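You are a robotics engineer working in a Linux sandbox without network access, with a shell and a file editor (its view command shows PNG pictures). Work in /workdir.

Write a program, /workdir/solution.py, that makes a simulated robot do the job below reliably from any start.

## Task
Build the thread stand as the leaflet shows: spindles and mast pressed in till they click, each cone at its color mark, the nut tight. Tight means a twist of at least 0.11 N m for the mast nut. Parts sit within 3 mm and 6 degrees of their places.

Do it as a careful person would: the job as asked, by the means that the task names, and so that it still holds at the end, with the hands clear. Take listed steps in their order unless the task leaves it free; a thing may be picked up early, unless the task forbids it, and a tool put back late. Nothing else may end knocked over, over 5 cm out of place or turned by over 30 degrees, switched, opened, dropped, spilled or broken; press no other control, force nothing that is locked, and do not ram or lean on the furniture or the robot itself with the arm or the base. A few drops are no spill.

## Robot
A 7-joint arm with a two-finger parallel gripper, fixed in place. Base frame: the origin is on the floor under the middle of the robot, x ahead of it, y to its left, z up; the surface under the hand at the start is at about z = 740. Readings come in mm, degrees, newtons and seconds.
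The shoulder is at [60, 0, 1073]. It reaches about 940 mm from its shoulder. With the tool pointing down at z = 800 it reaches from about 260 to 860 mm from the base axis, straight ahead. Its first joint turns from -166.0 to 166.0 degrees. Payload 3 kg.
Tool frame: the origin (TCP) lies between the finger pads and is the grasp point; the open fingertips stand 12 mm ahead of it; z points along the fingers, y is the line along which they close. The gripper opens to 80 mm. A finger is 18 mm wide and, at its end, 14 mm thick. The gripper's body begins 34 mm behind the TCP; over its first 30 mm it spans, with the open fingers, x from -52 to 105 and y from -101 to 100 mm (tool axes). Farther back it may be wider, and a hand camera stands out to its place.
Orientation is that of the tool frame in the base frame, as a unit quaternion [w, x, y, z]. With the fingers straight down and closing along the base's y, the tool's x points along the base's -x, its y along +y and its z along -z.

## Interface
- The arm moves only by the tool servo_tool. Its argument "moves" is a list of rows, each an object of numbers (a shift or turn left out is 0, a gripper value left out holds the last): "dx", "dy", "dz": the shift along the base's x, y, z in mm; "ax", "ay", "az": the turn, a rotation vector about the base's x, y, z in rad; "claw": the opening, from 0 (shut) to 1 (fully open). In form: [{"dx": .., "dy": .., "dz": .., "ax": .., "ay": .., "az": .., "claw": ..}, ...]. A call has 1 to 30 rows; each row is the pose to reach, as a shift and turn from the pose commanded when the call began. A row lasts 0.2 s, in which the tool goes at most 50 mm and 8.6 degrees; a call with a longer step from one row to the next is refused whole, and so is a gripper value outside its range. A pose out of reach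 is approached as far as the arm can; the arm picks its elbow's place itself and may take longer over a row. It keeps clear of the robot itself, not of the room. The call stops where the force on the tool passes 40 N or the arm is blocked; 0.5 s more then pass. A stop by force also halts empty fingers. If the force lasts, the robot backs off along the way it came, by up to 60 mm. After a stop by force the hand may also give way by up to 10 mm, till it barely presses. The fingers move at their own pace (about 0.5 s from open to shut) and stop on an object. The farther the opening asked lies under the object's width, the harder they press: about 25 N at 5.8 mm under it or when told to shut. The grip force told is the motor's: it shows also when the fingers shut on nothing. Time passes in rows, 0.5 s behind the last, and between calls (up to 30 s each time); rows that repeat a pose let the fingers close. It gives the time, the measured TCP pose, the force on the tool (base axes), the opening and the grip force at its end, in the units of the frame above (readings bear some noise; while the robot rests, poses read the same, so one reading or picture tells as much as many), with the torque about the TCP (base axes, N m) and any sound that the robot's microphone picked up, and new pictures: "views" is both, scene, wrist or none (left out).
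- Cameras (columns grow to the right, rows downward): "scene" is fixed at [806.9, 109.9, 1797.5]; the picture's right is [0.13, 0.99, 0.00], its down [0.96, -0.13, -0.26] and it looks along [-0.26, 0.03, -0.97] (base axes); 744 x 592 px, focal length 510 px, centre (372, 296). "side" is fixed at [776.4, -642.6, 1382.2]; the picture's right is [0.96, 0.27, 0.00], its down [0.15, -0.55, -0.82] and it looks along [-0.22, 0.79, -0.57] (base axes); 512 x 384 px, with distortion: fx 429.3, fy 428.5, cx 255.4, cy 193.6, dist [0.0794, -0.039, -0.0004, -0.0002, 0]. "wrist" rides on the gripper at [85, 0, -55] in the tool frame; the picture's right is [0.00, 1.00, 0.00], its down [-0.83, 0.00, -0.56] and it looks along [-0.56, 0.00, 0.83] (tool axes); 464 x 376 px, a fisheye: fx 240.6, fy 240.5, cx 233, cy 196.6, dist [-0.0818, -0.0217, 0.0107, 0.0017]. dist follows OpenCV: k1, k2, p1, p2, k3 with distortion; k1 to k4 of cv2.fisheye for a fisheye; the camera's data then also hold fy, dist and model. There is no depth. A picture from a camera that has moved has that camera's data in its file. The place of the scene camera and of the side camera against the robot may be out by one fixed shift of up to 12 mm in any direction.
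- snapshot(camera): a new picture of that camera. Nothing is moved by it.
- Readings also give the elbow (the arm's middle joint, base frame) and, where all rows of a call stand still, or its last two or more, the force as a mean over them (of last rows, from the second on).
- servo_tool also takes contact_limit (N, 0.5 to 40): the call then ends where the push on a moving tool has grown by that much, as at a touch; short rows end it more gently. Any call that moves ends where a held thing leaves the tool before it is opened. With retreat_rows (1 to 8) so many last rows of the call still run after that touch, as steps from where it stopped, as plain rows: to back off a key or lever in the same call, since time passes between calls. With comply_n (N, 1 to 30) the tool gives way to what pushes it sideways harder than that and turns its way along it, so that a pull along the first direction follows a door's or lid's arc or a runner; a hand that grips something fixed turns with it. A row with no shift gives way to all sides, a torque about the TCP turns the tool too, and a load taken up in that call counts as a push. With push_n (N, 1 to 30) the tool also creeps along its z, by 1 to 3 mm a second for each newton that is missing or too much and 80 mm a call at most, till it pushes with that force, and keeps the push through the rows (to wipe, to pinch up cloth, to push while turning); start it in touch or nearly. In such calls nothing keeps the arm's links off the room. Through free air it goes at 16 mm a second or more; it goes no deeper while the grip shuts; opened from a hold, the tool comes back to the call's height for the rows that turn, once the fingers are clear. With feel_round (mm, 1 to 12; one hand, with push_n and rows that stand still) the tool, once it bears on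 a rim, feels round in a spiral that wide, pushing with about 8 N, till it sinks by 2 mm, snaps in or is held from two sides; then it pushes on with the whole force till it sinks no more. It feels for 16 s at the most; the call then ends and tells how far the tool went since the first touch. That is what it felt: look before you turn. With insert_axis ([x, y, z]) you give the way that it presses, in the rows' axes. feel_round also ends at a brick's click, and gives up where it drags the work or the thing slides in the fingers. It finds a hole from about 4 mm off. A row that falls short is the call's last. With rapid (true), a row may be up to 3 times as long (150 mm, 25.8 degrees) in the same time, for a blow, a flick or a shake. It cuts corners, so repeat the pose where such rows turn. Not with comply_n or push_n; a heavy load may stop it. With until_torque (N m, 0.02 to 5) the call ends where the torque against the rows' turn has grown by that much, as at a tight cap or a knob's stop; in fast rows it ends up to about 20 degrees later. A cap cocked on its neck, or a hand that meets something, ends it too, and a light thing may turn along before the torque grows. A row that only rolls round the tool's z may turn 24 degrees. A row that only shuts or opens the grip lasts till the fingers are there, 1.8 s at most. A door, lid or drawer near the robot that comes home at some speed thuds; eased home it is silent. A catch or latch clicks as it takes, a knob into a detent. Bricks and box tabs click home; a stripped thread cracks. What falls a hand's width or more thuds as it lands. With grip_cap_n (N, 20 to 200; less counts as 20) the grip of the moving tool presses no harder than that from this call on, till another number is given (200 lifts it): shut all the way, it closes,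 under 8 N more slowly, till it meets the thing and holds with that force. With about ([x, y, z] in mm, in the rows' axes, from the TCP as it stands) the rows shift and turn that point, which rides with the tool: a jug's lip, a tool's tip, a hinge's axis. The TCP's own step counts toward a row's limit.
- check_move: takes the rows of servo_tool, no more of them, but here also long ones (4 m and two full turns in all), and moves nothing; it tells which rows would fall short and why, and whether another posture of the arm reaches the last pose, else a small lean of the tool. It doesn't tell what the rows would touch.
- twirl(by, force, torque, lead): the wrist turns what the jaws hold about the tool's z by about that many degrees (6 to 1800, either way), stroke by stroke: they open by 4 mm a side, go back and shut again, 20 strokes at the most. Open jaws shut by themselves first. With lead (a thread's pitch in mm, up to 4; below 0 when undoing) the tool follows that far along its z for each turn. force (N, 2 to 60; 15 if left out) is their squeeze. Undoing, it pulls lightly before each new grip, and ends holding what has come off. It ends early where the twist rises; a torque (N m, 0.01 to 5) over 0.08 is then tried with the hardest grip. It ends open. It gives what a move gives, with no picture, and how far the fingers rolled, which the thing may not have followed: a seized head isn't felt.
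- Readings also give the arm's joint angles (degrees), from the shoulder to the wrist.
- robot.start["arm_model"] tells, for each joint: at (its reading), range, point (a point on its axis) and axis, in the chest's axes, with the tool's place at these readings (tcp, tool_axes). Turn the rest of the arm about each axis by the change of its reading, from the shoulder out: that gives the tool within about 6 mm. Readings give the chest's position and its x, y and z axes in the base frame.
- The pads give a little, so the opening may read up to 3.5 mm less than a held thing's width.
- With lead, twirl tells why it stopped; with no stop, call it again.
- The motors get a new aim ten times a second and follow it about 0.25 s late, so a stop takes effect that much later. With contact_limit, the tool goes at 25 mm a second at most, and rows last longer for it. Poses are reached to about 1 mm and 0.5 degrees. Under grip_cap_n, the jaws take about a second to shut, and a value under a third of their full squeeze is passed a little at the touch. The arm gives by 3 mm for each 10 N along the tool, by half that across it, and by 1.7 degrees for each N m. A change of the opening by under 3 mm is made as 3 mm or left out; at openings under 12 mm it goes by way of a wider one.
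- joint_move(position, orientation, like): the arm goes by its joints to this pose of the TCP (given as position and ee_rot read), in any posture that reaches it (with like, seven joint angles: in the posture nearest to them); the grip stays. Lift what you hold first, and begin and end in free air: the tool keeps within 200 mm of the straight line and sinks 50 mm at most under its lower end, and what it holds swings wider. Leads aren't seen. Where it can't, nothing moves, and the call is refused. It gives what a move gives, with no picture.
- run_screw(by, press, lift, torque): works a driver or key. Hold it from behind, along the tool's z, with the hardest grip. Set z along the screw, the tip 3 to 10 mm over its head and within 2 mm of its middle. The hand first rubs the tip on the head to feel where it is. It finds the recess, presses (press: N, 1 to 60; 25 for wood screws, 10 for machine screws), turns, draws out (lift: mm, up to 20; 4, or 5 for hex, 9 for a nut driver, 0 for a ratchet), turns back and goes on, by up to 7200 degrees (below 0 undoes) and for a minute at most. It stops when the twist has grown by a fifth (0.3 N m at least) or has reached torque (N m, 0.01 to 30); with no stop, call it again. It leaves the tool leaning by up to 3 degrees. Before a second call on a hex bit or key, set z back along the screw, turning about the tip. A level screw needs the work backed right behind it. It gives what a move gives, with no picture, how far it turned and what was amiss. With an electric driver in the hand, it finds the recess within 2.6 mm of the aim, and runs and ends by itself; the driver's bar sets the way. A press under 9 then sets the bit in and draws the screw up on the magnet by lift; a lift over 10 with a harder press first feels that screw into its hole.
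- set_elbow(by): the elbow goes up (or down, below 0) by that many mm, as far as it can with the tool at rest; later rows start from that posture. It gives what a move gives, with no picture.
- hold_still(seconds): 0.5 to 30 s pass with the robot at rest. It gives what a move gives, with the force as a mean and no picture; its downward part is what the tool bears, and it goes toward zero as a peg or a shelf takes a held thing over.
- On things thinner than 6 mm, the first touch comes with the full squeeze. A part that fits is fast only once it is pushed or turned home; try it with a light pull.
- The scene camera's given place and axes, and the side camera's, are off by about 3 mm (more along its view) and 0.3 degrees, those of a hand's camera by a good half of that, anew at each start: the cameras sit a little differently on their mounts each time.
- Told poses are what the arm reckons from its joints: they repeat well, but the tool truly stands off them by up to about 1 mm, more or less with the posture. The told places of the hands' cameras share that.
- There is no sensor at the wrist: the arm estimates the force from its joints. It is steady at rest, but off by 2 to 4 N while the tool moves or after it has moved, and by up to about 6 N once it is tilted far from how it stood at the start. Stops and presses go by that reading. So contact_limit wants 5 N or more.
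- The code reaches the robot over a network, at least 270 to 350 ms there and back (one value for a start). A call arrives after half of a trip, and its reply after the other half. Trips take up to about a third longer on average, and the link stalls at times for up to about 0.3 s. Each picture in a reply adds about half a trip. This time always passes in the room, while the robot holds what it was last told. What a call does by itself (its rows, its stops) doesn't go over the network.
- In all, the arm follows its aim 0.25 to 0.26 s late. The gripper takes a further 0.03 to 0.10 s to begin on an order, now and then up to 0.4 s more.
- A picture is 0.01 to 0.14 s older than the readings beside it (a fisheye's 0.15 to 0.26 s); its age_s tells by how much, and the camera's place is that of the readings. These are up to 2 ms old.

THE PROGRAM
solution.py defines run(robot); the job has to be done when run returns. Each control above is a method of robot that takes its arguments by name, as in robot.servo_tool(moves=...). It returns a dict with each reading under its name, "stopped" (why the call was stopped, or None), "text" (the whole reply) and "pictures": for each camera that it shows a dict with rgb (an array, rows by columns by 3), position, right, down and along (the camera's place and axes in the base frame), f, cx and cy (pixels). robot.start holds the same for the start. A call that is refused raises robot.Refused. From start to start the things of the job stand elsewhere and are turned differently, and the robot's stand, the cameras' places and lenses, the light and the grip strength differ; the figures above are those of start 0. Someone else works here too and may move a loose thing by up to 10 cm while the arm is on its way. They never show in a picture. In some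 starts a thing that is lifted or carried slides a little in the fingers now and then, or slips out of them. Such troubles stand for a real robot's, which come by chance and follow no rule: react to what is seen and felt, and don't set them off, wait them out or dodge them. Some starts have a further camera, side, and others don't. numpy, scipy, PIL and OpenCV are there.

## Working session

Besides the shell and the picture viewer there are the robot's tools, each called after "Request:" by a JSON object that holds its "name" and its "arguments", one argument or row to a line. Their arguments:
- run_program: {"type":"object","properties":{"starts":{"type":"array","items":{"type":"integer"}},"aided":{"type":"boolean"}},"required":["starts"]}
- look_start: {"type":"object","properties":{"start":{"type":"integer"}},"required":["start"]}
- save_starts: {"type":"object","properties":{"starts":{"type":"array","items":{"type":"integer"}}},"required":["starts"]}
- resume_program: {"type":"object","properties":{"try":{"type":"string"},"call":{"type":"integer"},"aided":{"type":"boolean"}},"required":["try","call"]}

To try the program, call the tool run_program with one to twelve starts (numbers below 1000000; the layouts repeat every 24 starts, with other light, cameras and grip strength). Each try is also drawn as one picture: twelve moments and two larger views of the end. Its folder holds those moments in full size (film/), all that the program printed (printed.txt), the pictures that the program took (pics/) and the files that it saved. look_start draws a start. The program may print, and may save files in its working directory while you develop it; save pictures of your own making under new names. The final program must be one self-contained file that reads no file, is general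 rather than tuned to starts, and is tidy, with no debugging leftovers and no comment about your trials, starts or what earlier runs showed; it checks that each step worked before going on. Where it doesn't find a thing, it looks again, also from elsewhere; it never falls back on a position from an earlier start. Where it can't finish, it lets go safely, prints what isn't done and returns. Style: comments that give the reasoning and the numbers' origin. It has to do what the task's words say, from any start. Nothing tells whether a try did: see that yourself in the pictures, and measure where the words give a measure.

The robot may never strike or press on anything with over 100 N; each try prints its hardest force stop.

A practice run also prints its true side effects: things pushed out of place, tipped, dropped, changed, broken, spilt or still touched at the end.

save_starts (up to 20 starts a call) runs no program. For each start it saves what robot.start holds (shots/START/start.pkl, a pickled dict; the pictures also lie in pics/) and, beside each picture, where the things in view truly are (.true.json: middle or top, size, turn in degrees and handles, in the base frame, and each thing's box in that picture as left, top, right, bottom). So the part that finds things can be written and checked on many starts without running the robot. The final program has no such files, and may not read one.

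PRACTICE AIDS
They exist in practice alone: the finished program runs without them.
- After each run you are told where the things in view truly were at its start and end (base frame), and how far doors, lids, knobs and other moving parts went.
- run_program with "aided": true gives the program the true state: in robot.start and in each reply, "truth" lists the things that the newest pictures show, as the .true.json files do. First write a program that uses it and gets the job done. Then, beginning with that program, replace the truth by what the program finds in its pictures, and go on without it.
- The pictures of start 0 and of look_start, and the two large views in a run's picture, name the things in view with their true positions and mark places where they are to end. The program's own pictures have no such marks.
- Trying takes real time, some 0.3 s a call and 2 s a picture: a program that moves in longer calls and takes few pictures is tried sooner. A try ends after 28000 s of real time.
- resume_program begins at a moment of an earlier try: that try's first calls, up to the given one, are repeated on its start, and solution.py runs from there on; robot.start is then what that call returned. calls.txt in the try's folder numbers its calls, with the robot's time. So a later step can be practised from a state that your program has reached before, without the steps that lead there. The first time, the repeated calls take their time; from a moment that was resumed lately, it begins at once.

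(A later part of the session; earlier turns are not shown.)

```bash
cd /workdir && cat src/h_hands.py
```

```text
# ---------------------------------------------------------------------------- handling parts

# How far the hand can lie over before it meets a table that its fingertips are near: with the
# camera underneath (a slant above 0), and the other way.
FLATTEST = (-58.0, 33.0)


def righting_lean(kind):
    """A lean from which a part still drops back on its foot: half of that at which it tips."""
    return 0.0 if kind.rod else 0.55 * np.degrees(np.arctan2(kind.radii[0], 0.45 * kind.height))


def slant_of(part, axes):
    """The angle between the fingers and the part's axis, signed as the tilt of hand_down."""
    return float(np.degrees(np.arctan2(-part.axis @ axes[:, 0], -part.axis @ axes[:, 2])))


def grip_height(part):
    """Where a part is gripped; a fallen one far enough from its top for the whole pad."""
    return part.kind.grip if part.tilt < 35 else min(part.kind.grip, part.kind.height - 6)


def grip_places(kind):
    """None, for the right grip height, and then makeshift ones from the middle outward."""
    return [None, *sorted(np.arange(10, kind.height - 9, 12), key=lambda h: abs(h - kind.height / 2))]


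def hover_for(grasp, part, opening):
    """The pose on the way to the grasp with the fingertips 15 mm short of the part."""
    up = way_up(grasp)
    near = part.skin(8)
    near = near[np.linalg.norm(np.cross(near - grasp.origin, up), axis=1) < 45]
    fingers = grasp.out(hand_skin(round(opening))[0])
    return grasp.shifted(up * ((near @ up).max() - (fingers @ up).min() + 15))


def squared(load, opening):
    """A part in the tool's frame once the pads have centred it and squared it to their faces."""
    if load.kind is BAR:
        across = load.pose.axes[:, 1]
        axes, pinch = turn(swing(across, EY * np.sign(across[1]))), load.middle
    else:
        axes = turn(swing(load.axis, load.axis * [1, 0, 1]))
        height = np.clip((4 * UP - load.point(0)) @ load.axis, 0, load.kind.height)
        pinch = load.point(height)
    load = load.moved(Pose(pinch * [1, 0, 1] - axes @ pinch, axes))
    if load.kind is PAD:
        load.pose = Pose(load.middle, np.column_stack([np.cross(EY, load.axis), EY, load.axis]))
        load.squash = (opening - 0.5) / PAD.width
    return load


def at_rest(part):
    """How a part comes to rest that is let go just over the floor."""
    floor = floor_under(part.middle)
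    if part.kind is BAR:
        return Bar([*part.middle[:2], floor + BAR.height / 2], bearing(part.pose.axes[:, 0]))
    if not part.kind.rod and part.tilt <= righting_lean(part.kind) + 3:
        return Part.standing(part.kind, [*part.point(0)[:2], floor])
    tilt, height = min(part.kind.rests, key=lambda rest: abs(rest[0] - 90))
    return Part(part.kind, [*part.middle[:2], floor + height], tilted(tilt, bearing(part.axis)))


def holding(load, target):
    """The hand's poses that put the held part at the target, turned every way round."""
    spins = (0, 180) if load.kind is BAR else range(0, 360, 15)
    return [target.pose @ Pose(np.zeros(3), turn(UP * spin)) @ load.pose.inverse()
            for spin in spins]


# Slants at which a part may go to its seat. The nut has to turn about the fingers' axis, and
# the hold on a pad or holder is too short to aim it from the side.
SLANTS = {NUT: (-8, 8), PAD: (-25, 25), HOLDER: (-25, 25)}
ANY_SLANT = (-100, 55)


class Blocked(Failed):
    """There is no room for the hand at a part."""

    def __init__(self, part):
        super().__init__("the hand can't get at it")
        self.part = part


class Hands:
    """Picks parts up, carries them and lets them go."""

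    def __init__(self, space, eyes):
        self.space, self.eyes, self.arm = space, eyes, space.arm
        self.width = 0.0        # of the held part, where it is gripped

    def placings(self, seat, load):
        """The hand's poses that bring a load to its seat, as (cost, pose, how far short of it).

        The hand's body meets the spindle's top before a pad or holder is down, so those
        slide the rest of the way.
        """
        low, high = SLANTS.get(seat.kind, ANY_SLANT)
        if not low < slant_of(load, np.eye(3)) < high:
            return []
        return [(short / 6 + self.space.turning_cost(pose), pose.shifted(short * UP), short)
                for pose in holding(load, seat.part)
                for short in (range(0, 46, 3) if seat.kind in (PAD, HOLDER) else (0,))]

    @lru_cache(maxsize=None)
    def placeable(self, seat, slant):
        """Whether a part that is held at this slant can go straight to the seat."""
        part = seat.part
        load = part.moved(Pose(part.point(part.kind.grip), hand_down(0, slant)).inverse())
        return any(self.space.ranked(self.placings(seat, load), part.kind.width + 10, seat.onto,
                                     seat.entry + 20))

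    def hand_axes(self, part, seat, makeshift):
        """Yields ways to turn the hand with the fingers closing across a part, as (cost, axes)."""
        if part.kind is BAR:    # rolled by about 16 degrees, the hand fits behind the bare base
            for roll, side, heading in product((0, 16, 17.5, 19), (1, -1), (0, 180)):
                yield roll ** 2 / 25, part.pose.axes @ turn(side * roll * EX) @ hand_down(heading)
            return
        frame = turn(swing(UP, part.axis)) if part.tilt > 3 else np.eye(3)
        if part.tilt > 170:
            frame = turn(180 * EX)
        first = bearing(part.axis) if 8 < part.tilt < 170 else 0
        if 35 < part.tilt < 145:    # the fingers come down on both sides, or rolled off a wall
            spins = [s + roll for s in (0, 180) for roll in (0, 8, -8, 20, -20, 35, -35)]
        else:
            spins = range(0, 360, 15)
        slants = range(-50, 51, 10) if part.tilt < 8 else range(-175, 181, 5)
        for slant, spin in product(slants, spins):
            axes = frame @ hand_down(first + spin, slant)
            tilt, roll = angle_between(axes[:, 2], -UP), abs(90 - angle_between(axes[:, 1], UP))
            if tilt > 60 or (part.tilt < 35 and abs(slant) > 60):
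                continue
            left = abs(slant - np.clip(slant, *FLATTEST))       # its lean if it is stood down
            if seat and not makeshift and self.placeable(seat, slant):
                cost = abs(slant) / 5 + tilt / 30
            elif left <= righting_lean(part.kind):
                cost = 22 + left / 4 + tilt / 15
            elif part.tilt > 145:       # it has to be laid on its side first
                cost = 40 + left / 4
            else:       # a rod can go by way of the rack if the hand can stand it up
                cost = 40 + tilt / 10 + 6 * (part.kind.rod and not ANY_SLANT[0] < slant < ANY_SLANT[1])
            if part.kind.rod and part.tilt > 35:    # a tilted finger has only its corner down
                cost += (tilt / 12) ** 2
            yield cost + roll / 4 * (part.tilt > 35), axes

    def grasps(self, part, seat, height=None):
        """Ways to take a part at a height, by default the right one, as (cost, pose)."""
        kind, options, makeshift = part.kind, [], height is not None
        height = height if makeshift else grip_height(part)
        fingers = hand_skin(round(kind.width_at(height) + 8))[0]
        fingers = fingers[fingers[:, 2] > 0]
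        for cost, axes in self.hand_axes(part, seat, makeshift):
            pose = Pose(part.point(height), axes)
            # The fingertips stay 2 mm over what the part rests on.
            points = pose.out(fingers)
            sunk = max(0.0, (floor_under(points) - points[:, 2]).max() + 2.0)
            if sunk < 13.5:     # else the pads would not get down to its axis
                pose = pose.shifted(sunk * way_up(pose))
                options.append((cost + sunk / 4 * (kind is PAD) + self.space.turning_cost(pose), pose))
        return options

    def choose_grasp(self, part, seat):
        """The best grasp and the part's width there, with the opening for it.

        That is 18 mm more than the part, less where it's tight. A long part whose top is out
        of reach is gripped anywhere, to be moved to a better place.
        """
        kind = part.kind
        for height in grip_places(kind):
            options = self.grasps(part, seat, height)
            width = kind.width_at(grip_height(part) if height is None else height)
            choices = [(option[0] - spare / 5, option[1], width, width + spare) for spare in (18, 9)
                       for option in [self.space.best(options, width + spare, part)] if option]
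            if choices:
                return min(choices, key=lambda choice: choice[0])[1:]
        raise Blocked(part)

    def take(self, part, seat):
        """Looks at a part twice, goes down to it by touch, grips it and lifts it.

        The hold is chosen to suit the seat, if there is one.
        """
        arm, space, eyes = self.arm, self.space, self.eyes
        grasp = self.choose_grasp(part, seat)[0]
        part, views = eyes.look_at(part, heading_and_lean(grasp.axes)[0])
        for tries_left in (2, 1, 0):
            grasp, self.width, opening = self.choose_grasp(part, seat)
            hover = hover_for(grasp, part, opening)
            if arm.misses(hover) < 8:
                break
            space.travel(hover, opening)
            if tries_left:      # it may have been moved meanwhile
                part = eyes.look_again(part, views)
        arm.go(hover, opening=opening)
        if arm.feel(grasp, 7, 6) and length(arm.pose.origin - grasp.origin) > 3:
            arm.go(hover)
            eyes.forget(part, "the hand met something on its way down")
        if part.kind.rod and grasp.origin[2] - floor_under(grasp.origin) < 19:
            # A lying rod is so thin that the fingertips have to be all but on the floor.
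            self.skim_floor()
        if not self.clamp(part.kind):
            closed_at = arm.opening
            arm.grip(opening)
            arm.go(hover)
            if likeness([arm.look()], part, space.covers(part))[0] > ROD_SEEN and closed_at < 3:
                eyes.mirages.append(part)
            eyes.forget(part, f"the fingers closed to {closed_at:.0f} mm")
        space.loose.remove(part)
        space.load = squared(part.moved(arm.pose.inverse()), arm.opening)
        # What was lying may swing down between the pads, so it is lifted by its length.
        lying = part.tilt > 35 and part.kind.height > 60
        arm.go(arm.aim.shifted(way_up(grasp) * (part.kind.height if lying else 25)), 10)
        if lying:
            eyes.check_load()

    def skim_floor(self):
        """Lowers the fingertips onto the floor just under them and lifts them off it again."""
        self.arm.feel(self.arm.aim.shifted(-5 * UP), 5, 1)
        self.arm.follow([self.arm.aim.shifted(0.8 * UP)] * 2)

    def clamp(self, kind):
        """Closes the fingers. True if they stop on something of the part's width."""
        arm = self.arm
        # Foam is pinched by 14 mm, which holds it with about 8 N. It may spring off the pads
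        # at the first touch, which ends the call early.
        closed, gives = (PAD.width - 14, 17) if kind is PAD else (0, 9)
        for _ in range(3):
            if not arm.grip(closed):
                break
        return arm.squeeze > 2.5 and max(self.width - gives, 3) < arm.opening < self.width + 5

    def bring(self, seat):
        """Carries the held part to hang over its seat.

        Gives the hand's pose at the seat, and how far short of that it has to let go; None
        if the part can't be put there with this hold.
        """
        arm, space = self.arm, self.space
        for _ in range(3):
            option = space.best(self.placings(seat, space.load), self.width + 10, seat.onto,
                                seat.entry + 20)
            if option is None:
                return None
            goal, before = option[1].shifted(-option[2] * UP), space.load
            space.travel(goal.shifted((seat.entry + 20) * UP))
            self.eyes.check_load()
            better = goal @ before.pose @ space.load.pose.inverse()
            if (length(better.origin - goal.origin) < 4
                    and length(turn_between(goal.axes, better.axes)) < 4):
                break
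        arm.go(better.shifted((seat.entry + 5) * UP), 10)
        return better, option[2]

    def let_go(self):
        """Takes any push off, opens by 6 mm a side and rises clear of the part."""
        arm = self.arm
        if arm.misses(arm.aim) > 1:
            arm.follow([arm.pose] * 2)
        self.space.load = None
        arm.follow([arm.aim] * 3, self.width + 11)
        arm.go(arm.aim.shifted(45 * way_up(arm.aim)))

    def into_hole(self, goal):
        """Lowers the held rod into the hole under it by touch. True if it clicks."""
        arm = self.arm
        arm.feel(goal.shifted(-2 * UP), 7)
        if not arm.heard("snap", "click") and arm.above(goal) > HOLE_DEPTH - 5:     # on the rim
            arm.feel_round(12)
            if not arm.heard("snap", "click") and arm.above(goal) > HOLE_DEPTH - 3:
                raise Failed("it did not find its hole")
        return arm.heard("snap", "click")

    def stand_in_rack(self):
        """Puts the held rod back in a free hole of the rack. False if this hold doesn't allow it."""
        space = self.space
        for mouth in RACK_HOLES[::-1]:
            seat = Seat(Part.standing(space.load.kind, mouth - HOLE_DEPTH * UP))
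            brought = clearance(seat.part.skin(10), space.loose, 6) > 5 and self.bring(seat)
            if brought:
                self.into_hole(brought[0])
                self.let_go()
                space.loose.append(seat.part)
                return True
        return False

    def free_spots(self, reach, radius, avoid):
        """Level places for a part, as (cost, point on the floor).

        The part extends by the vector reach both ways from its middle, and by radius round that.
        """
        spots = np.array([[x, y, 0.0] for x in range(-490, 491, 20) for y in range(-300, -30, 20)])
        spots[:, 2] = floor_under(spots)
        body = spots[:, None] + np.outer(np.linspace(-1, 1, 5), reach) + 6 * UP
        rim = body[:, :, None] + (radius + 10) * np.array([compass(a) for a in range(0, 360, 45)])
        things = self.space.floors[2:] + self.space.covers()
        room = np.min([thing.distance(body) for thing in things], axis=(0, 2)) - radius
        free = (np.ptp(floor_under(rim), axis=(1, 2)) == 0) & (room > 20)
        if avoid is not None:
            free &= avoid.distance(spots) > 150
        # A short way means less chance to slip. From the board, a part has farther to roll
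        # before it falls off the table.
        cost = (np.linalg.norm((spots - self.arm.aim.origin)[:, :2], axis=1) / 120
                - np.minimum(room, 70) / 20 + 5 * ~inside(BOARD_AREA, spots, -30)
                + abs(np.linalg.norm((spots - self.arm.shoulder)[:, :2], axis=1) - 540) / 100)
        return [(cost[i], spots[i]) for i in np.argsort(cost) if free[i]][:60:2]

    def resting_options(self, avoid):
        """Poses of the hand that stand the held part down or lay it down, as (cost, pose).

        A part that can't be stood up with this hold is laid across the arm's reach, the way
        in which the hand can lie over farthest.
        """
        load, shoulder = self.space.load, self.arm.shoulder
        kind, skin, options = load.kind, load.skin(8), []
        slant = slant_of(load, np.eye(3))
        spots = {(heading, lying): self.free_spots(lying * kind.height / 2 * compass(heading),
                                                   kind.width / 2, avoid)
                 for heading in range(0, 360, 15) for lying in (False, True)}
        for tilt in {*np.arange(-55, 56, 5.0), float(np.clip(slant, -58, 58))}:
            lean = abs(wrap(slant - tilt))
            if lean <= righting_lean(kind) and not kind.rod:
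                cost, lying = lean / 5, False
            elif abs(lean - 92) < 38:
                cost, lying = 20 + abs(lean - 92) / 3 + abs(tilt) / 10, True
            else:
                continue
            for heading in range(0, 360, 15):
                axes = hand_down(heading, tilt)
                offset = [*(axes @ load.middle)[:2], (skin @ axes[2]).min()]
                for spot_cost, spot in spots[heading, lying]:
                    radial = abs(np.cos(np.radians(heading - bearing(spot - shoulder))))
                    options.append((cost + spot_cost + 8 * radial * lying, Pose(spot - offset, axes)))
        return options

    def parking_options(self):
        """Poses of the hand that lay the bar on the table beside the board."""
        options = []
        for x, y in product((-500, -475, 475, 500), (-190, -150, -110, -70)):
            bar = Bar([x, y, TABLE + 4], 90)
            room = clearance(bar.skin(20), self.space.covers(), 70)
            away = length((bar.middle - self.arm.shoulder)[:2])
            options += [(-room / 10 + abs(away - 520) / 150 + self.space.turning_cost(pose), pose)
                        for pose in holding(self.space.load, bar) if room > 15]
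        return options

    def set_down(self, avoid=None):
        """Puts the held part on a free spot, well away from a part that is to be avoided."""
        arm, space = self.arm, self.space
        if space.load.kind.rod and self.stand_in_rack():
            return
        options = self.parking_options() if space.load.kind is BAR else self.resting_options(avoid)
        # Where the fingertips stand out under the part, it drops the last few millimetres.
        option = space.best([(cost + drop / 2, pose.shifted(drop * UP))
                             for cost, pose in options for drop in (0, 2.5, 5, 8)],
                            self.width + 10)
        if option is None:
            raise Failed("there is no room to set it down")
        space.travel(option[1].shifted(18 * UP))
        arm.feel(option[1].shifted(-1 * UP), 5, 3)
        part = space.load.moved(arm.pose)
        self.let_go()
        space.loose.append(at_rest(part))

    def could_take(self, part, without):
        """Whether the hand could get at a part if some loose ones weren't there."""
        space = copy(self.space)
        space.loose = [other for other in space.loose if other not in without]
        return any(any(space.ranked(self.grasps(part, None, height), part.kind.width + 9, part))
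                   for height in grip_places(part.kind)[::2])

    def make_room(self, part):
        """Moves a neighbour that keeps the hand from a part; if there is none, pushes the part."""
        gaps = {other: clearance(other.skin(12), [part], 110) for other in self.space.loose
                if other is not part and not other.kind.rod}
        near = sorted((other for other in gaps if gaps[other] < 110), key=gaps.get)
        for count, other in enumerate(near, 1):
            if self.could_take(part, near[:count]) and self.could_take(other, []):
                self.take(other, None)
                self.set_down(avoid=part)
                return
        self.shove(part)

    def shoves(self, part):
        """Ways to push a part to where it can be taken, as (cost, the hand's first pose, shift).

        A rod is pushed at its end, as it would only roll back from a push on its side.
        """
        space, skin, fingers, options = self.space, part.skin(6), hand_skin(0)[0], []
        walls = space.floors[2:] + space.covers(part)
        ends = (bearing(part.axis), bearing(-part.axis))
        for heading in ends if part.kind.rod else range(0, 360, 45):
            way, side = compass(heading), compass(heading + 90)
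            for shift in np.outer((35, 70, 110, 160), way):
                moved = part.shifted(shift)
                if (not inside(TABLE_AREA, moved.middle, -60)
                        or clearance(np.linspace(part.middle, moved.middle, 20), walls, 1) < 0):
                    break
                if not self.could_take(moved, [part]):
                    continue
                rear = part.middle + way * ((skin - part.middle) @ way).min()
                for turned, tilt, aside in product((0, 90, 180, 270), (0, 8, -8, 16, -16, 30, -30),
                                                   (0, 5, -5, 9, -9)):
                    axes = hand_down(heading + turned, tilt)
                    tips = fingers @ axes.T
                    tips = tips[tips[:, 2] < tips[:, 2].min() + min(part.kind.width, 20)]
                    tip = way * ((tips @ way).max() + 4) + side * ((tips @ side).mean() + aside)
                    start = Pose(rear - tip, axes).at_height(floor_under(rear) + 2 - tips[:, 2].min())
                    cost = length(shift) / 20 + abs(tilt) / 6 + abs(aside) / 4
                    options.append((cost + space.turning_cost(start), start, shift))
                break
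        return options

    def shove(self, part):
        """Pushes a part along the floor with shut fingers. It has to be looked for afterward."""
        arm, space = self.arm, self.space
        without = copy(space)
        without.loose = [other for other in space.loose if other is not part]
        for _, start, shift in islice(space.ranked(self.shoves(part), 0, part), 150):
            way = line(start, start.shifted(shift), 10)
            if all(without.room(pose, 0) > 0 for pose in way) and arm.reaches(way)[0].all():
                space.travel(start.shifted(40 * UP), 0)
                if not arm.feel(start, 7, 6):
                    self.skim_floor()
                    arm.feel(arm.aim.shifted(shift + 4 * unit(shift)), 10, 5)
                pushed = part.shifted((arm.aim.origin - start.origin) * [1, 1, 0])
                arm.go(arm.aim.shifted(40 * UP - 4 * unit(shift)), opening=40)
                self.eyes.forget(self.eyes.renew(part, pushed), "it was pushed out of a tight place")
        raise Hopeless(f"the hand can't get at the {part.kind.name}")
```

```bash
cd /workdir && cat src/i_job.py src/z_run.py dev_wrap.py
```

```text
# ---------------------------------------------------------------------------- the job

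def seats_for(colours):
    """The parts' seats in the leaflet's order."""
    spindles = [Part.standing(SPINDLE, hole - HOLE_DEPTH * UP) for hole in SPINDLE_HOLES]
    lower = Part.standing(LOWER_MAST, MAST_HOLE - HOLE_DEPTH * UP)
    upper = Part.standing(UPPER_MAST, lower.point(LOWER_MAST.height - HOLE_DEPTH))
    shoulder = upper.point(116)

    def on_spindles(kinds, height):
        return [Seat(Part.standing(kind, hole + height * UP), spindle)
                for kind, hole, spindle in zip(kinds, SPINDLE_HOLES, spindles)]

    return [*map(Seat, spindles[::-1]),     # the far hole first: none is carried over another
            *on_spindles([PAD] * 4, 0),
            *on_spindles([HOLDER] * 4, PAD.height + 1),
            Seat(lower),
            *on_spindles([CONES[colour] for colour in colours], PAD.height + 1),
            Seat(upper, lower),
            Seat(Bar(shoulder + BAR.height / 2 * UP), upper),
            Seat(Part.standing(NUT, shoulder + BAR.height * UP), upper)]


def is_home(seen, seat):
    """Down within the 3 mm that the task allows and the bar square within half of its 6 degrees.

    A picture may be out by another 0.6 mm.
    """
    askew = seat.kind is BAR and abs(seen.pose.axes[1, 0]) > np.sin(np.radians(3))
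    return seen.middle[2] - seat.part.middle[2] < 3.6 and not askew


class Job:
    """The leaflet's steps."""

    TRIES = 14      # for one part; freeing a fallen one and standing it up takes up to six

    def __init__(self, robot):
        self.robot = robot
        self.arm = Arm(robot)
        self.space = Space(self.arm)
        self.eyes = Eyes(self.space)
        self.hands = Hands(self.space, self.eyes)
        self.left = None        # the seats that are still empty
        self.lost = None        # a part that has gone missing, at its last known place
        self.has_lain = False   # whether the part in work was picked up lying

    def run(self):
        try:
            self.prepare()
            self.build()
            print("The thread stand is built.")
        except (Failed, self.robot.Refused) as trouble:
            print(f"Stopped: {trouble}.")
            if self.left != []:
                names = [seat.kind.name for seat in self.left] if self.left else ["all parts"]
                print(f"Not fitted: {', '.join(names)}.")
        self.withdraw()

    def prepare(self):
        self.eyes.find_kit(self.robot.start["pictures"]["scene"])
        self.left = seats_for(self.eyes.read_marks())
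        self.eyes.take_stock()
        # The hand fits between the leaflet and the base only while the base is bare, so the
        # bar is picked up early and waits on the table.
        self.attempt(next(seat for seat in self.left if seat.kind is BAR), self.park)

    def build(self):
        seats = list(self.left)
        for seat in seats:
            self.attempt(seat, self.fit)
            self.space.built.append(seat.part)
            self.left.remove(seat)
        # Turning the nut could have taken the bar along.
        bar = next(seat for seat in seats if seat.kind is BAR)
        self.space.built.remove(bar.part)
        seen = self.eyes.at_seat(bar, just_left=True)
        self.space.built.append(seen or bar.part)
        if seen is None or not is_home(seen, bar):
            raise Failed("the guide bar is not square to the base")

    def attempt(self, seat, action):
        """Takes a part for the seat and runs the action with it, till that succeeds."""
        space, self.has_lain, failures = self.space, False, 0
        for count in range(self.TRIES):
            try:
                if self.lost is not None and self.find_lost(seat):
                    return
                # After two failures with one hold, it is time for another.
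                if space.load is not None and (failures >= 2 or space.load.kind is not seat.kind):
                    failures = 0
                    self.hands.set_down()
                if space.load is None:
                    failures = 0
                    self.fetch(seat, first=count == 0)
                if space.load is not None and action(seat):
                    return
            except Hopeless:
                raise
            except Failed as trouble:
                print(f"{seat.kind.name}: {trouble}")
                failures += 1
                self.recover(trouble)
        raise Hopeless(f"the {seat.kind.name} could not be fitted")

    def find_lost(self, seat):
        """Looks for the lost part. True if it has slid down its rod into the seat by itself."""
        lost, seen = self.lost, None
        if (lost.kind is seat.kind and not seat.kind.rod and seat.onto in self.space.built
                and length((lost.middle - seat.part.middle)[:2]) < 60):
            seen = self.eyes.at_seat(seat, just_left=False)
        if seen is None:
            self.eyes.search(lost.kind, lost)       # if it isn't found now, then when it is needed
        elif seat.kind is NUT or not is_home(seen, seat):
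            self.space.loose.append(seen)
        self.lost = None
        return seen is not None and seen not in self.space.loose

    def fetch(self, seat, first):
        """Takes a part for the seat, or makes room for that.

        At the first try it is the easiest one. Later it is the one that was last set down or
        found again, as that may lie in the way.
        """
        def effort(part):
            options = self.space.ranked(self.hands.grasps(part, seat), part.kind.width + 12, part)
            return next(options, [99])[0]

        if not (any(part.kind is seat.kind for part in self.space.loose)
                or self.eyes.search(seat.kind)):
            raise Hopeless(f"no {seat.kind.name} is to be seen")
        parts = [part for part in self.space.loose if part.kind is seat.kind]
        part = min(parts, key=effort) if first else parts[-1]
        self.has_lain |= part.tilt > 35
        try:
            self.hands.take(part, seat)
        except Blocked as blocked:
            self.hands.make_room(blocked.part)

    def recover(self, trouble):
        """Gets the hand clear after a step that failed."""
        arm, space = self.arm, self.space
        if isinstance(trouble, Lost):
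            self.lost = trouble.part
        if isinstance(trouble, Slipped) and space.load and not self.hands.clamp(space.load.kind):
            self.lost, space.load = space.load.moved(arm.pose), None
            arm.grip(self.hands.width + 20)
        arm.follow(line(arm.aim, arm.pose.shifted(40 * UP), 10))

    def park(self, _):
        self.hands.set_down()
        return True

    def fit(self, seat):
        """Puts the held part in its seat. False if it had to be set down for a better hold."""
        brought = self.hands.bring(seat)
        if brought is None:
            self.hands.set_down()
            return False
        way = self.press_in if seat.kind.rod else self.screw_on if seat.kind is NUT else self.slip_on
        way(seat, *brought)
        return True

    def press_in(self, seat, goal, _):
        """Presses a spindle or mast into its hole till it clicks."""
        arm, space = self.arm, self.space
        clicked = self.hands.into_hole(goal)
        # The catch takes up to 25 N, for which the arm gives by 8 mm.
        for limit in (28, 34):
            if not clicked:
                arm.feel(arm.aim.shifted(-(max(arm.above(goal), 0) + 11) * UP), limit, 3)
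                clicked = arm.heard("snap", "click")
        if not clicked and self.has_lain and seat.kind is not LOWER_MAST and arm.above(goal) < 3:
            # Its ends look much alike, but only the foot takes the catch.
            space.load = flipped(space.load)
            raise Failed("it went all the way in without a click, so it is upside down")
        self.hands.let_go()
        if not clicked:     # a new hold, straight from above, presses better
            raise Lost("it did not click", seat.part)

    def slip_on(self, seat, goal, short):
        """Threads a pad, holder, cone or the bar on its rod and sees that it is down."""
        arm = self.arm
        # The rod has to widen the hole of a pinched pad.
        limit = 9 if seat.kind is PAD else 6
        if arm.feel(goal.shifted(short * UP), limit, 5) and arm.above(goal) > short + 4:
            arm.feel_round(8)
            if arm.above(goal) > short + 2:
                arm.feel(arm.aim.at_height(goal.origin[2] + short), 9)
            if arm.above(goal) > short + 5:
                raise Failed("it did not go on")
        self.hands.let_go()
        seen = self.eyes.at_seat(seat, just_left=True)
        if seen is None:
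            raise Lost("it is not on its rod", seat.part)
        if not is_home(seen, seat):
            self.space.loose.append(seen)
            raise Failed("it does not sit right")

    def screw_on(self, seat, goal, _):
        """Sets the nut on the stud and turns it till it is tight."""
        arm = self.arm
        arm.feel(goal, 6, 3)
        if arm.above(goal) > seat.entry - 1.5:
            arm.feel_round(6)
        for _ in range(3):
            tight, on_nut = self.tighten(), arm.aim
            self.hands.let_go()
            seen = self.eyes.at_seat(seat, just_left=True)
            if seen is None:
                raise Lost("it is not on the stud", seat.part)
            if tight and is_home(seen, seat):
                return
            # Its thread may have taken, so it is not lifted off but turned again where it is.
            self.space.travel(on_nut.shifted(30 * UP))
            arm.feel(on_nut.shifted(-1 * UP), 6)
        raise Hopeless("the nut does not get tight")

    def tighten(self):
        """Turns the nut, which takes six turns of 1 mm pitch. True once it holds the torque."""
        arm = self.arm
        for _ in range(5):
            # 0.15 N m leaves a margin over the 0.11 asked for.
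            reply = arm.note(self.robot.twirl(by=720, force=15, torque=0.15, lead=1.0))
            arm.aim = arm.pose
            if "rose to the torque" in reply["text"]:
                return True
        return False

    def withdraw(self):
        """Sets down what is still held and takes the hand up and away from the stand."""
        arm, space = self.arm, self.space
        troubles = (Failed, self.robot.Refused)
        if space.load is not None:
            with suppress(*troubles):
                self.hands.set_down()
        try:
            if space.load is not None:      # no spot was found: onto whatever is under it
                arm.feel(arm.aim.at_height(TABLE), 6)
                self.hands.let_go()
            side = bearing(arm.aim.origin - arm.shoulder)
            space.travel(Pose(arm.shoulder + 400 * compass(side), hand_down(side)).at_height(1120))
        except troubles as trouble:
            print(f"The hand could not withdraw: {trouble}.")


def run(robot):
    Job(robot).run()


# ============================================================ development wrapper (not in the final file)
import pickle as _pk, time as _tm, traceback as _tb
np.set_printoptions(precision=1, suppress=True, linewidth=200)
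_R = None
def _log(*a):
    _R.txt.write(f'[{_R.n} t{_R.t:.0f}] ' + ' '.join(str(x) for x in a) + '\n'); _R.txt.flush()
class _Rec:
    def __init__(s, robot):
        global _R; _R = s
        s._r = robot; s.start = robot.start; s.Refused = robot.Refused; s.n = 0; s.t0 = _tm.time(); s.t = 0
        s.f = open('log.pkl', 'wb'); s.txt = open('log.txt', 'w'); s.truth = robot.start.get('truth', [])
        s.save('start', {}, robot.start)
    def save(s, name, kw, r):
        r = dict(r)
        if r.get('pictures'):
            r['pictures'] = {k: dict(v, rgb=cv2.imencode('.jpg', v['rgb'][..., ::-1], [cv2.IMWRITE_JPEG_QUALITY, 97])[1]) for k, v in r['pictures'].items()}
        _pk.dump((name, kw, r), s.f); s.f.flush()
    def __getattr__(s, name):
        def call(**kw):
            if hasattr(s, 'job'): _pk.dump(('state', _state(s.job), {}), s.f)
            try:
                r = getattr(s._r, name)(**kw)
            except s._r.Refused as e:
                s.save(name, kw, dict(refused=str(e))); _log('REFUSED', name, e); raise
            s.n += 1; s.t = r.get('time', s.t); s.truth = r.get('truth', s.truth)
            s.save(name, kw, r)
            extra = [l[:110] for l in r['text'].splitlines() if l.startswith(('heard', 'stopped', 'the tool went', 'fingers rolled')) or 'out of reach' in l]
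            opts = {k: v for k, v in kw.items() if k not in ('moves', 'camera', 'insert_axis')}
            if name != 'check_move' and (extra or opts):
                _log('   ', name, opts, 'z', round(r['position'][2], 1), 'F', np.array(r['force']), 'op', r['opening'], [e.split(';')[0].replace('the force on the tool changed by as much as was asked', 'touch') for e in extra])
            return r
        return call
def _d(p):
    return None if p is None else f'{p.kind.name} {p.middle} T{p.tilt:.1f}/{bearing(p.axis):.0f}' + (f' yaw {bearing(p.pose.axes[:,0]):.1f}' if p.kind is BAR else '')
def _plain(p): return (p.kind.name, p.pose.origin, p.pose.axes)
def _state(j):
    a, sp = j.arm, j.space
    return dict(n=_R.n, kit=(a.kit.origin, a.kit.axes), mount=a.mount, white=a.white, aim=(a.aim.origin, a.aim.axes), things=[_plain(t) for t in sp.loose], width=j.hands.width,
                load=sp.load and _plain(sp.load), nleft=len(j.left or ()), lost=j.lost and _plain(j.lost), squash=sp.load and sp.load.squash, has_lain=j.has_lain)
def _true(arm, p):
    key = {'foam pad': 'foam pad', 'cone holder': 'cone holder', 'spindle': 'spindle', 'guide bar': 'guide bar'}.get(p.kind.name, p.kind.name.replace(' cone', ' thread'))
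    c = [(arm.kit.into(np.array(t['centre'], float)) - p.middle, t['tilt']) for t in _R.truth if key in t['name']]
    c = [x for x in c if length(x[0]) < 25]
    return 'true-est %s T%s' % min(c, key=lambda x: length(x[0])) if c else ''
def _tag(name, eyes, part):
    a = eyes.arm
    _pk.dump(('tag', dict(name=name, n=_R.n, kit=(a.kit.origin, a.kit.axes), mount=a.mount, white=a.white, tool=(a.pose.origin, a.pose.axes), opening=a.opening,
                          part=part and _plain(part), things=[_plain(t) for t in eyes.space.loose + eyes.space.built]), {}), _R.f)
def _wrap(cls, name, after):
    old = getattr(cls, name)
    def new(self, *a, **k):
        pre = self.space.load if hasattr(self, 'space') else None
        try: r = old(self, *a, **k)
        except Failed as e:
            _log(name, 'FAILED', type(e).__name__, e, *[_d(x) for x in a if isinstance(x, Part)]); raise
        after(self, r, pre, *a); return r
    setattr(cls, name, new)
_look = Arm.look
def _look2(self, camera='wrist'):
    v = _look(self, camera); _R.view = v
    if hasattr(_R, 'job') and camera == 'wrist':
        sp = _R.job.space; _tag('look', _R.job.eyes, sp.load and sp.load.moved(self.pose))
    return v
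Arm.look = _look2
def _sc(self, p): return round(float(likeness([_R.view], p, self.space.covers(p))[0]), 2)
_wrap(Eyes, 'find_kit', lambda s, r, pre, *a: _log('kit', s.arm.kit.origin, round(bearing(s.arm.kit.axes[:, 0]), 1), s.arm.mount.round(2).tolist(), 'shoulder', s.arm.shoulder))
_wrap(Eyes, 'read_marks', lambda s, r, pre: _log('marks', r))
_wrap(Eyes, 'find_rods', lambda s, r, pre: _log('rods', [_d(p) for p in s.space.loose]))
_wrap(Eyes, 'new_parts', lambda s, r, pre, v, a, k, c=1, m=(): _log('noted', k.name, [_d(p).replace(k.name, '') + ' ' + _true(s.arm, p) * (c == 1) for p in r]))
_wrap(Eyes, 'look_at', lambda s, r, pre, p, h: _log('look_at', _d(r[0]), 'L', _sc(s, r[0]), 'was', p.middle - r[0].middle, _true(s.arm, r[0])))
_wrap(Eyes, 'look_again', lambda s, r, pre, p, v: _log('look_again', _d(r), 'L', _sc(s, r), 'was', p.middle - r.middle, _true(s.arm, r)))
def _cl(s, r, pre):
    n = s.space.load; h = n.moved(s.arm.pose)
    _log('check_load', n.kind.name, 'L', _sc(s, pre.moved(s.arm.pose)), '->', _sc(s, h), 'shift', n.point(n.kind.grip) - pre.point(n.kind.grip), 'foot', n.point(0) - pre.point(0), 'turn', turn_between(pre.pose.axes, n.pose.axes), _true(s.arm, h))
_wrap(Eyes, 'check_load', _cl)
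_wrap(Eyes, 'at_seat', lambda s, r, pre, t: _log('at_seat', t.kind.name, r and round((r.middle - t.part.middle)[2], 1), 'L', _sc(s, t.part), _true(s.arm, t.part)))
def _hl(p): h, l = heading_and_lean(p.axes); return f'head {h:.0f} lean {length(l):.0f}'
_wrap(Hands, 'take', lambda s, r, pre, p, seat: _log('TOOK', p.kind.name, _hl(s.arm.pose), 'slant', round(slant_of(s.space.load, np.eye(3))), 'op', s.arm.opening, s.arm.squeeze, 'load', s.space.load.point(p.kind.grip)))
_wrap(Hands, 'bring', lambda s, r, pre, t, *a: _log('brought', t.kind.name, r and (_hl(r[0]), 'goal z', round(r[0].origin[2], 1), 'short', r[1], 'off', (s.arm.pose.origin - r[0].origin)[:2])))
_wrap(Hands, 'make_room', lambda s, r, pre, p: _log('MADE ROOM'))
_wrap(Hands, 'set_down', lambda s, r, pre: _log('SET DOWN', _d(s.space.loose[-1]), _hl(s.arm.pose)))
_wrap(Eyes, 'search', lambda s, r, *a: _log('SEARCH', r and _d(s.space.loose[-1])))
_wrap(Job, 'fit', lambda s, r, pre, t, *a: _log('BUILT' if r else 'not built', t.kind.name, '\n'))
def run(robot):
    robot = _Rec(robot); robot.job = job = Job(robot)
    try: job.run()
    except Exception:
        _log(_tb.format_exc()); print(_tb.format_exc()[-700:])
    print('calls', robot.n, 'time', round(robot.t), 'real', round(_tm.time() - robot.t0))
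```

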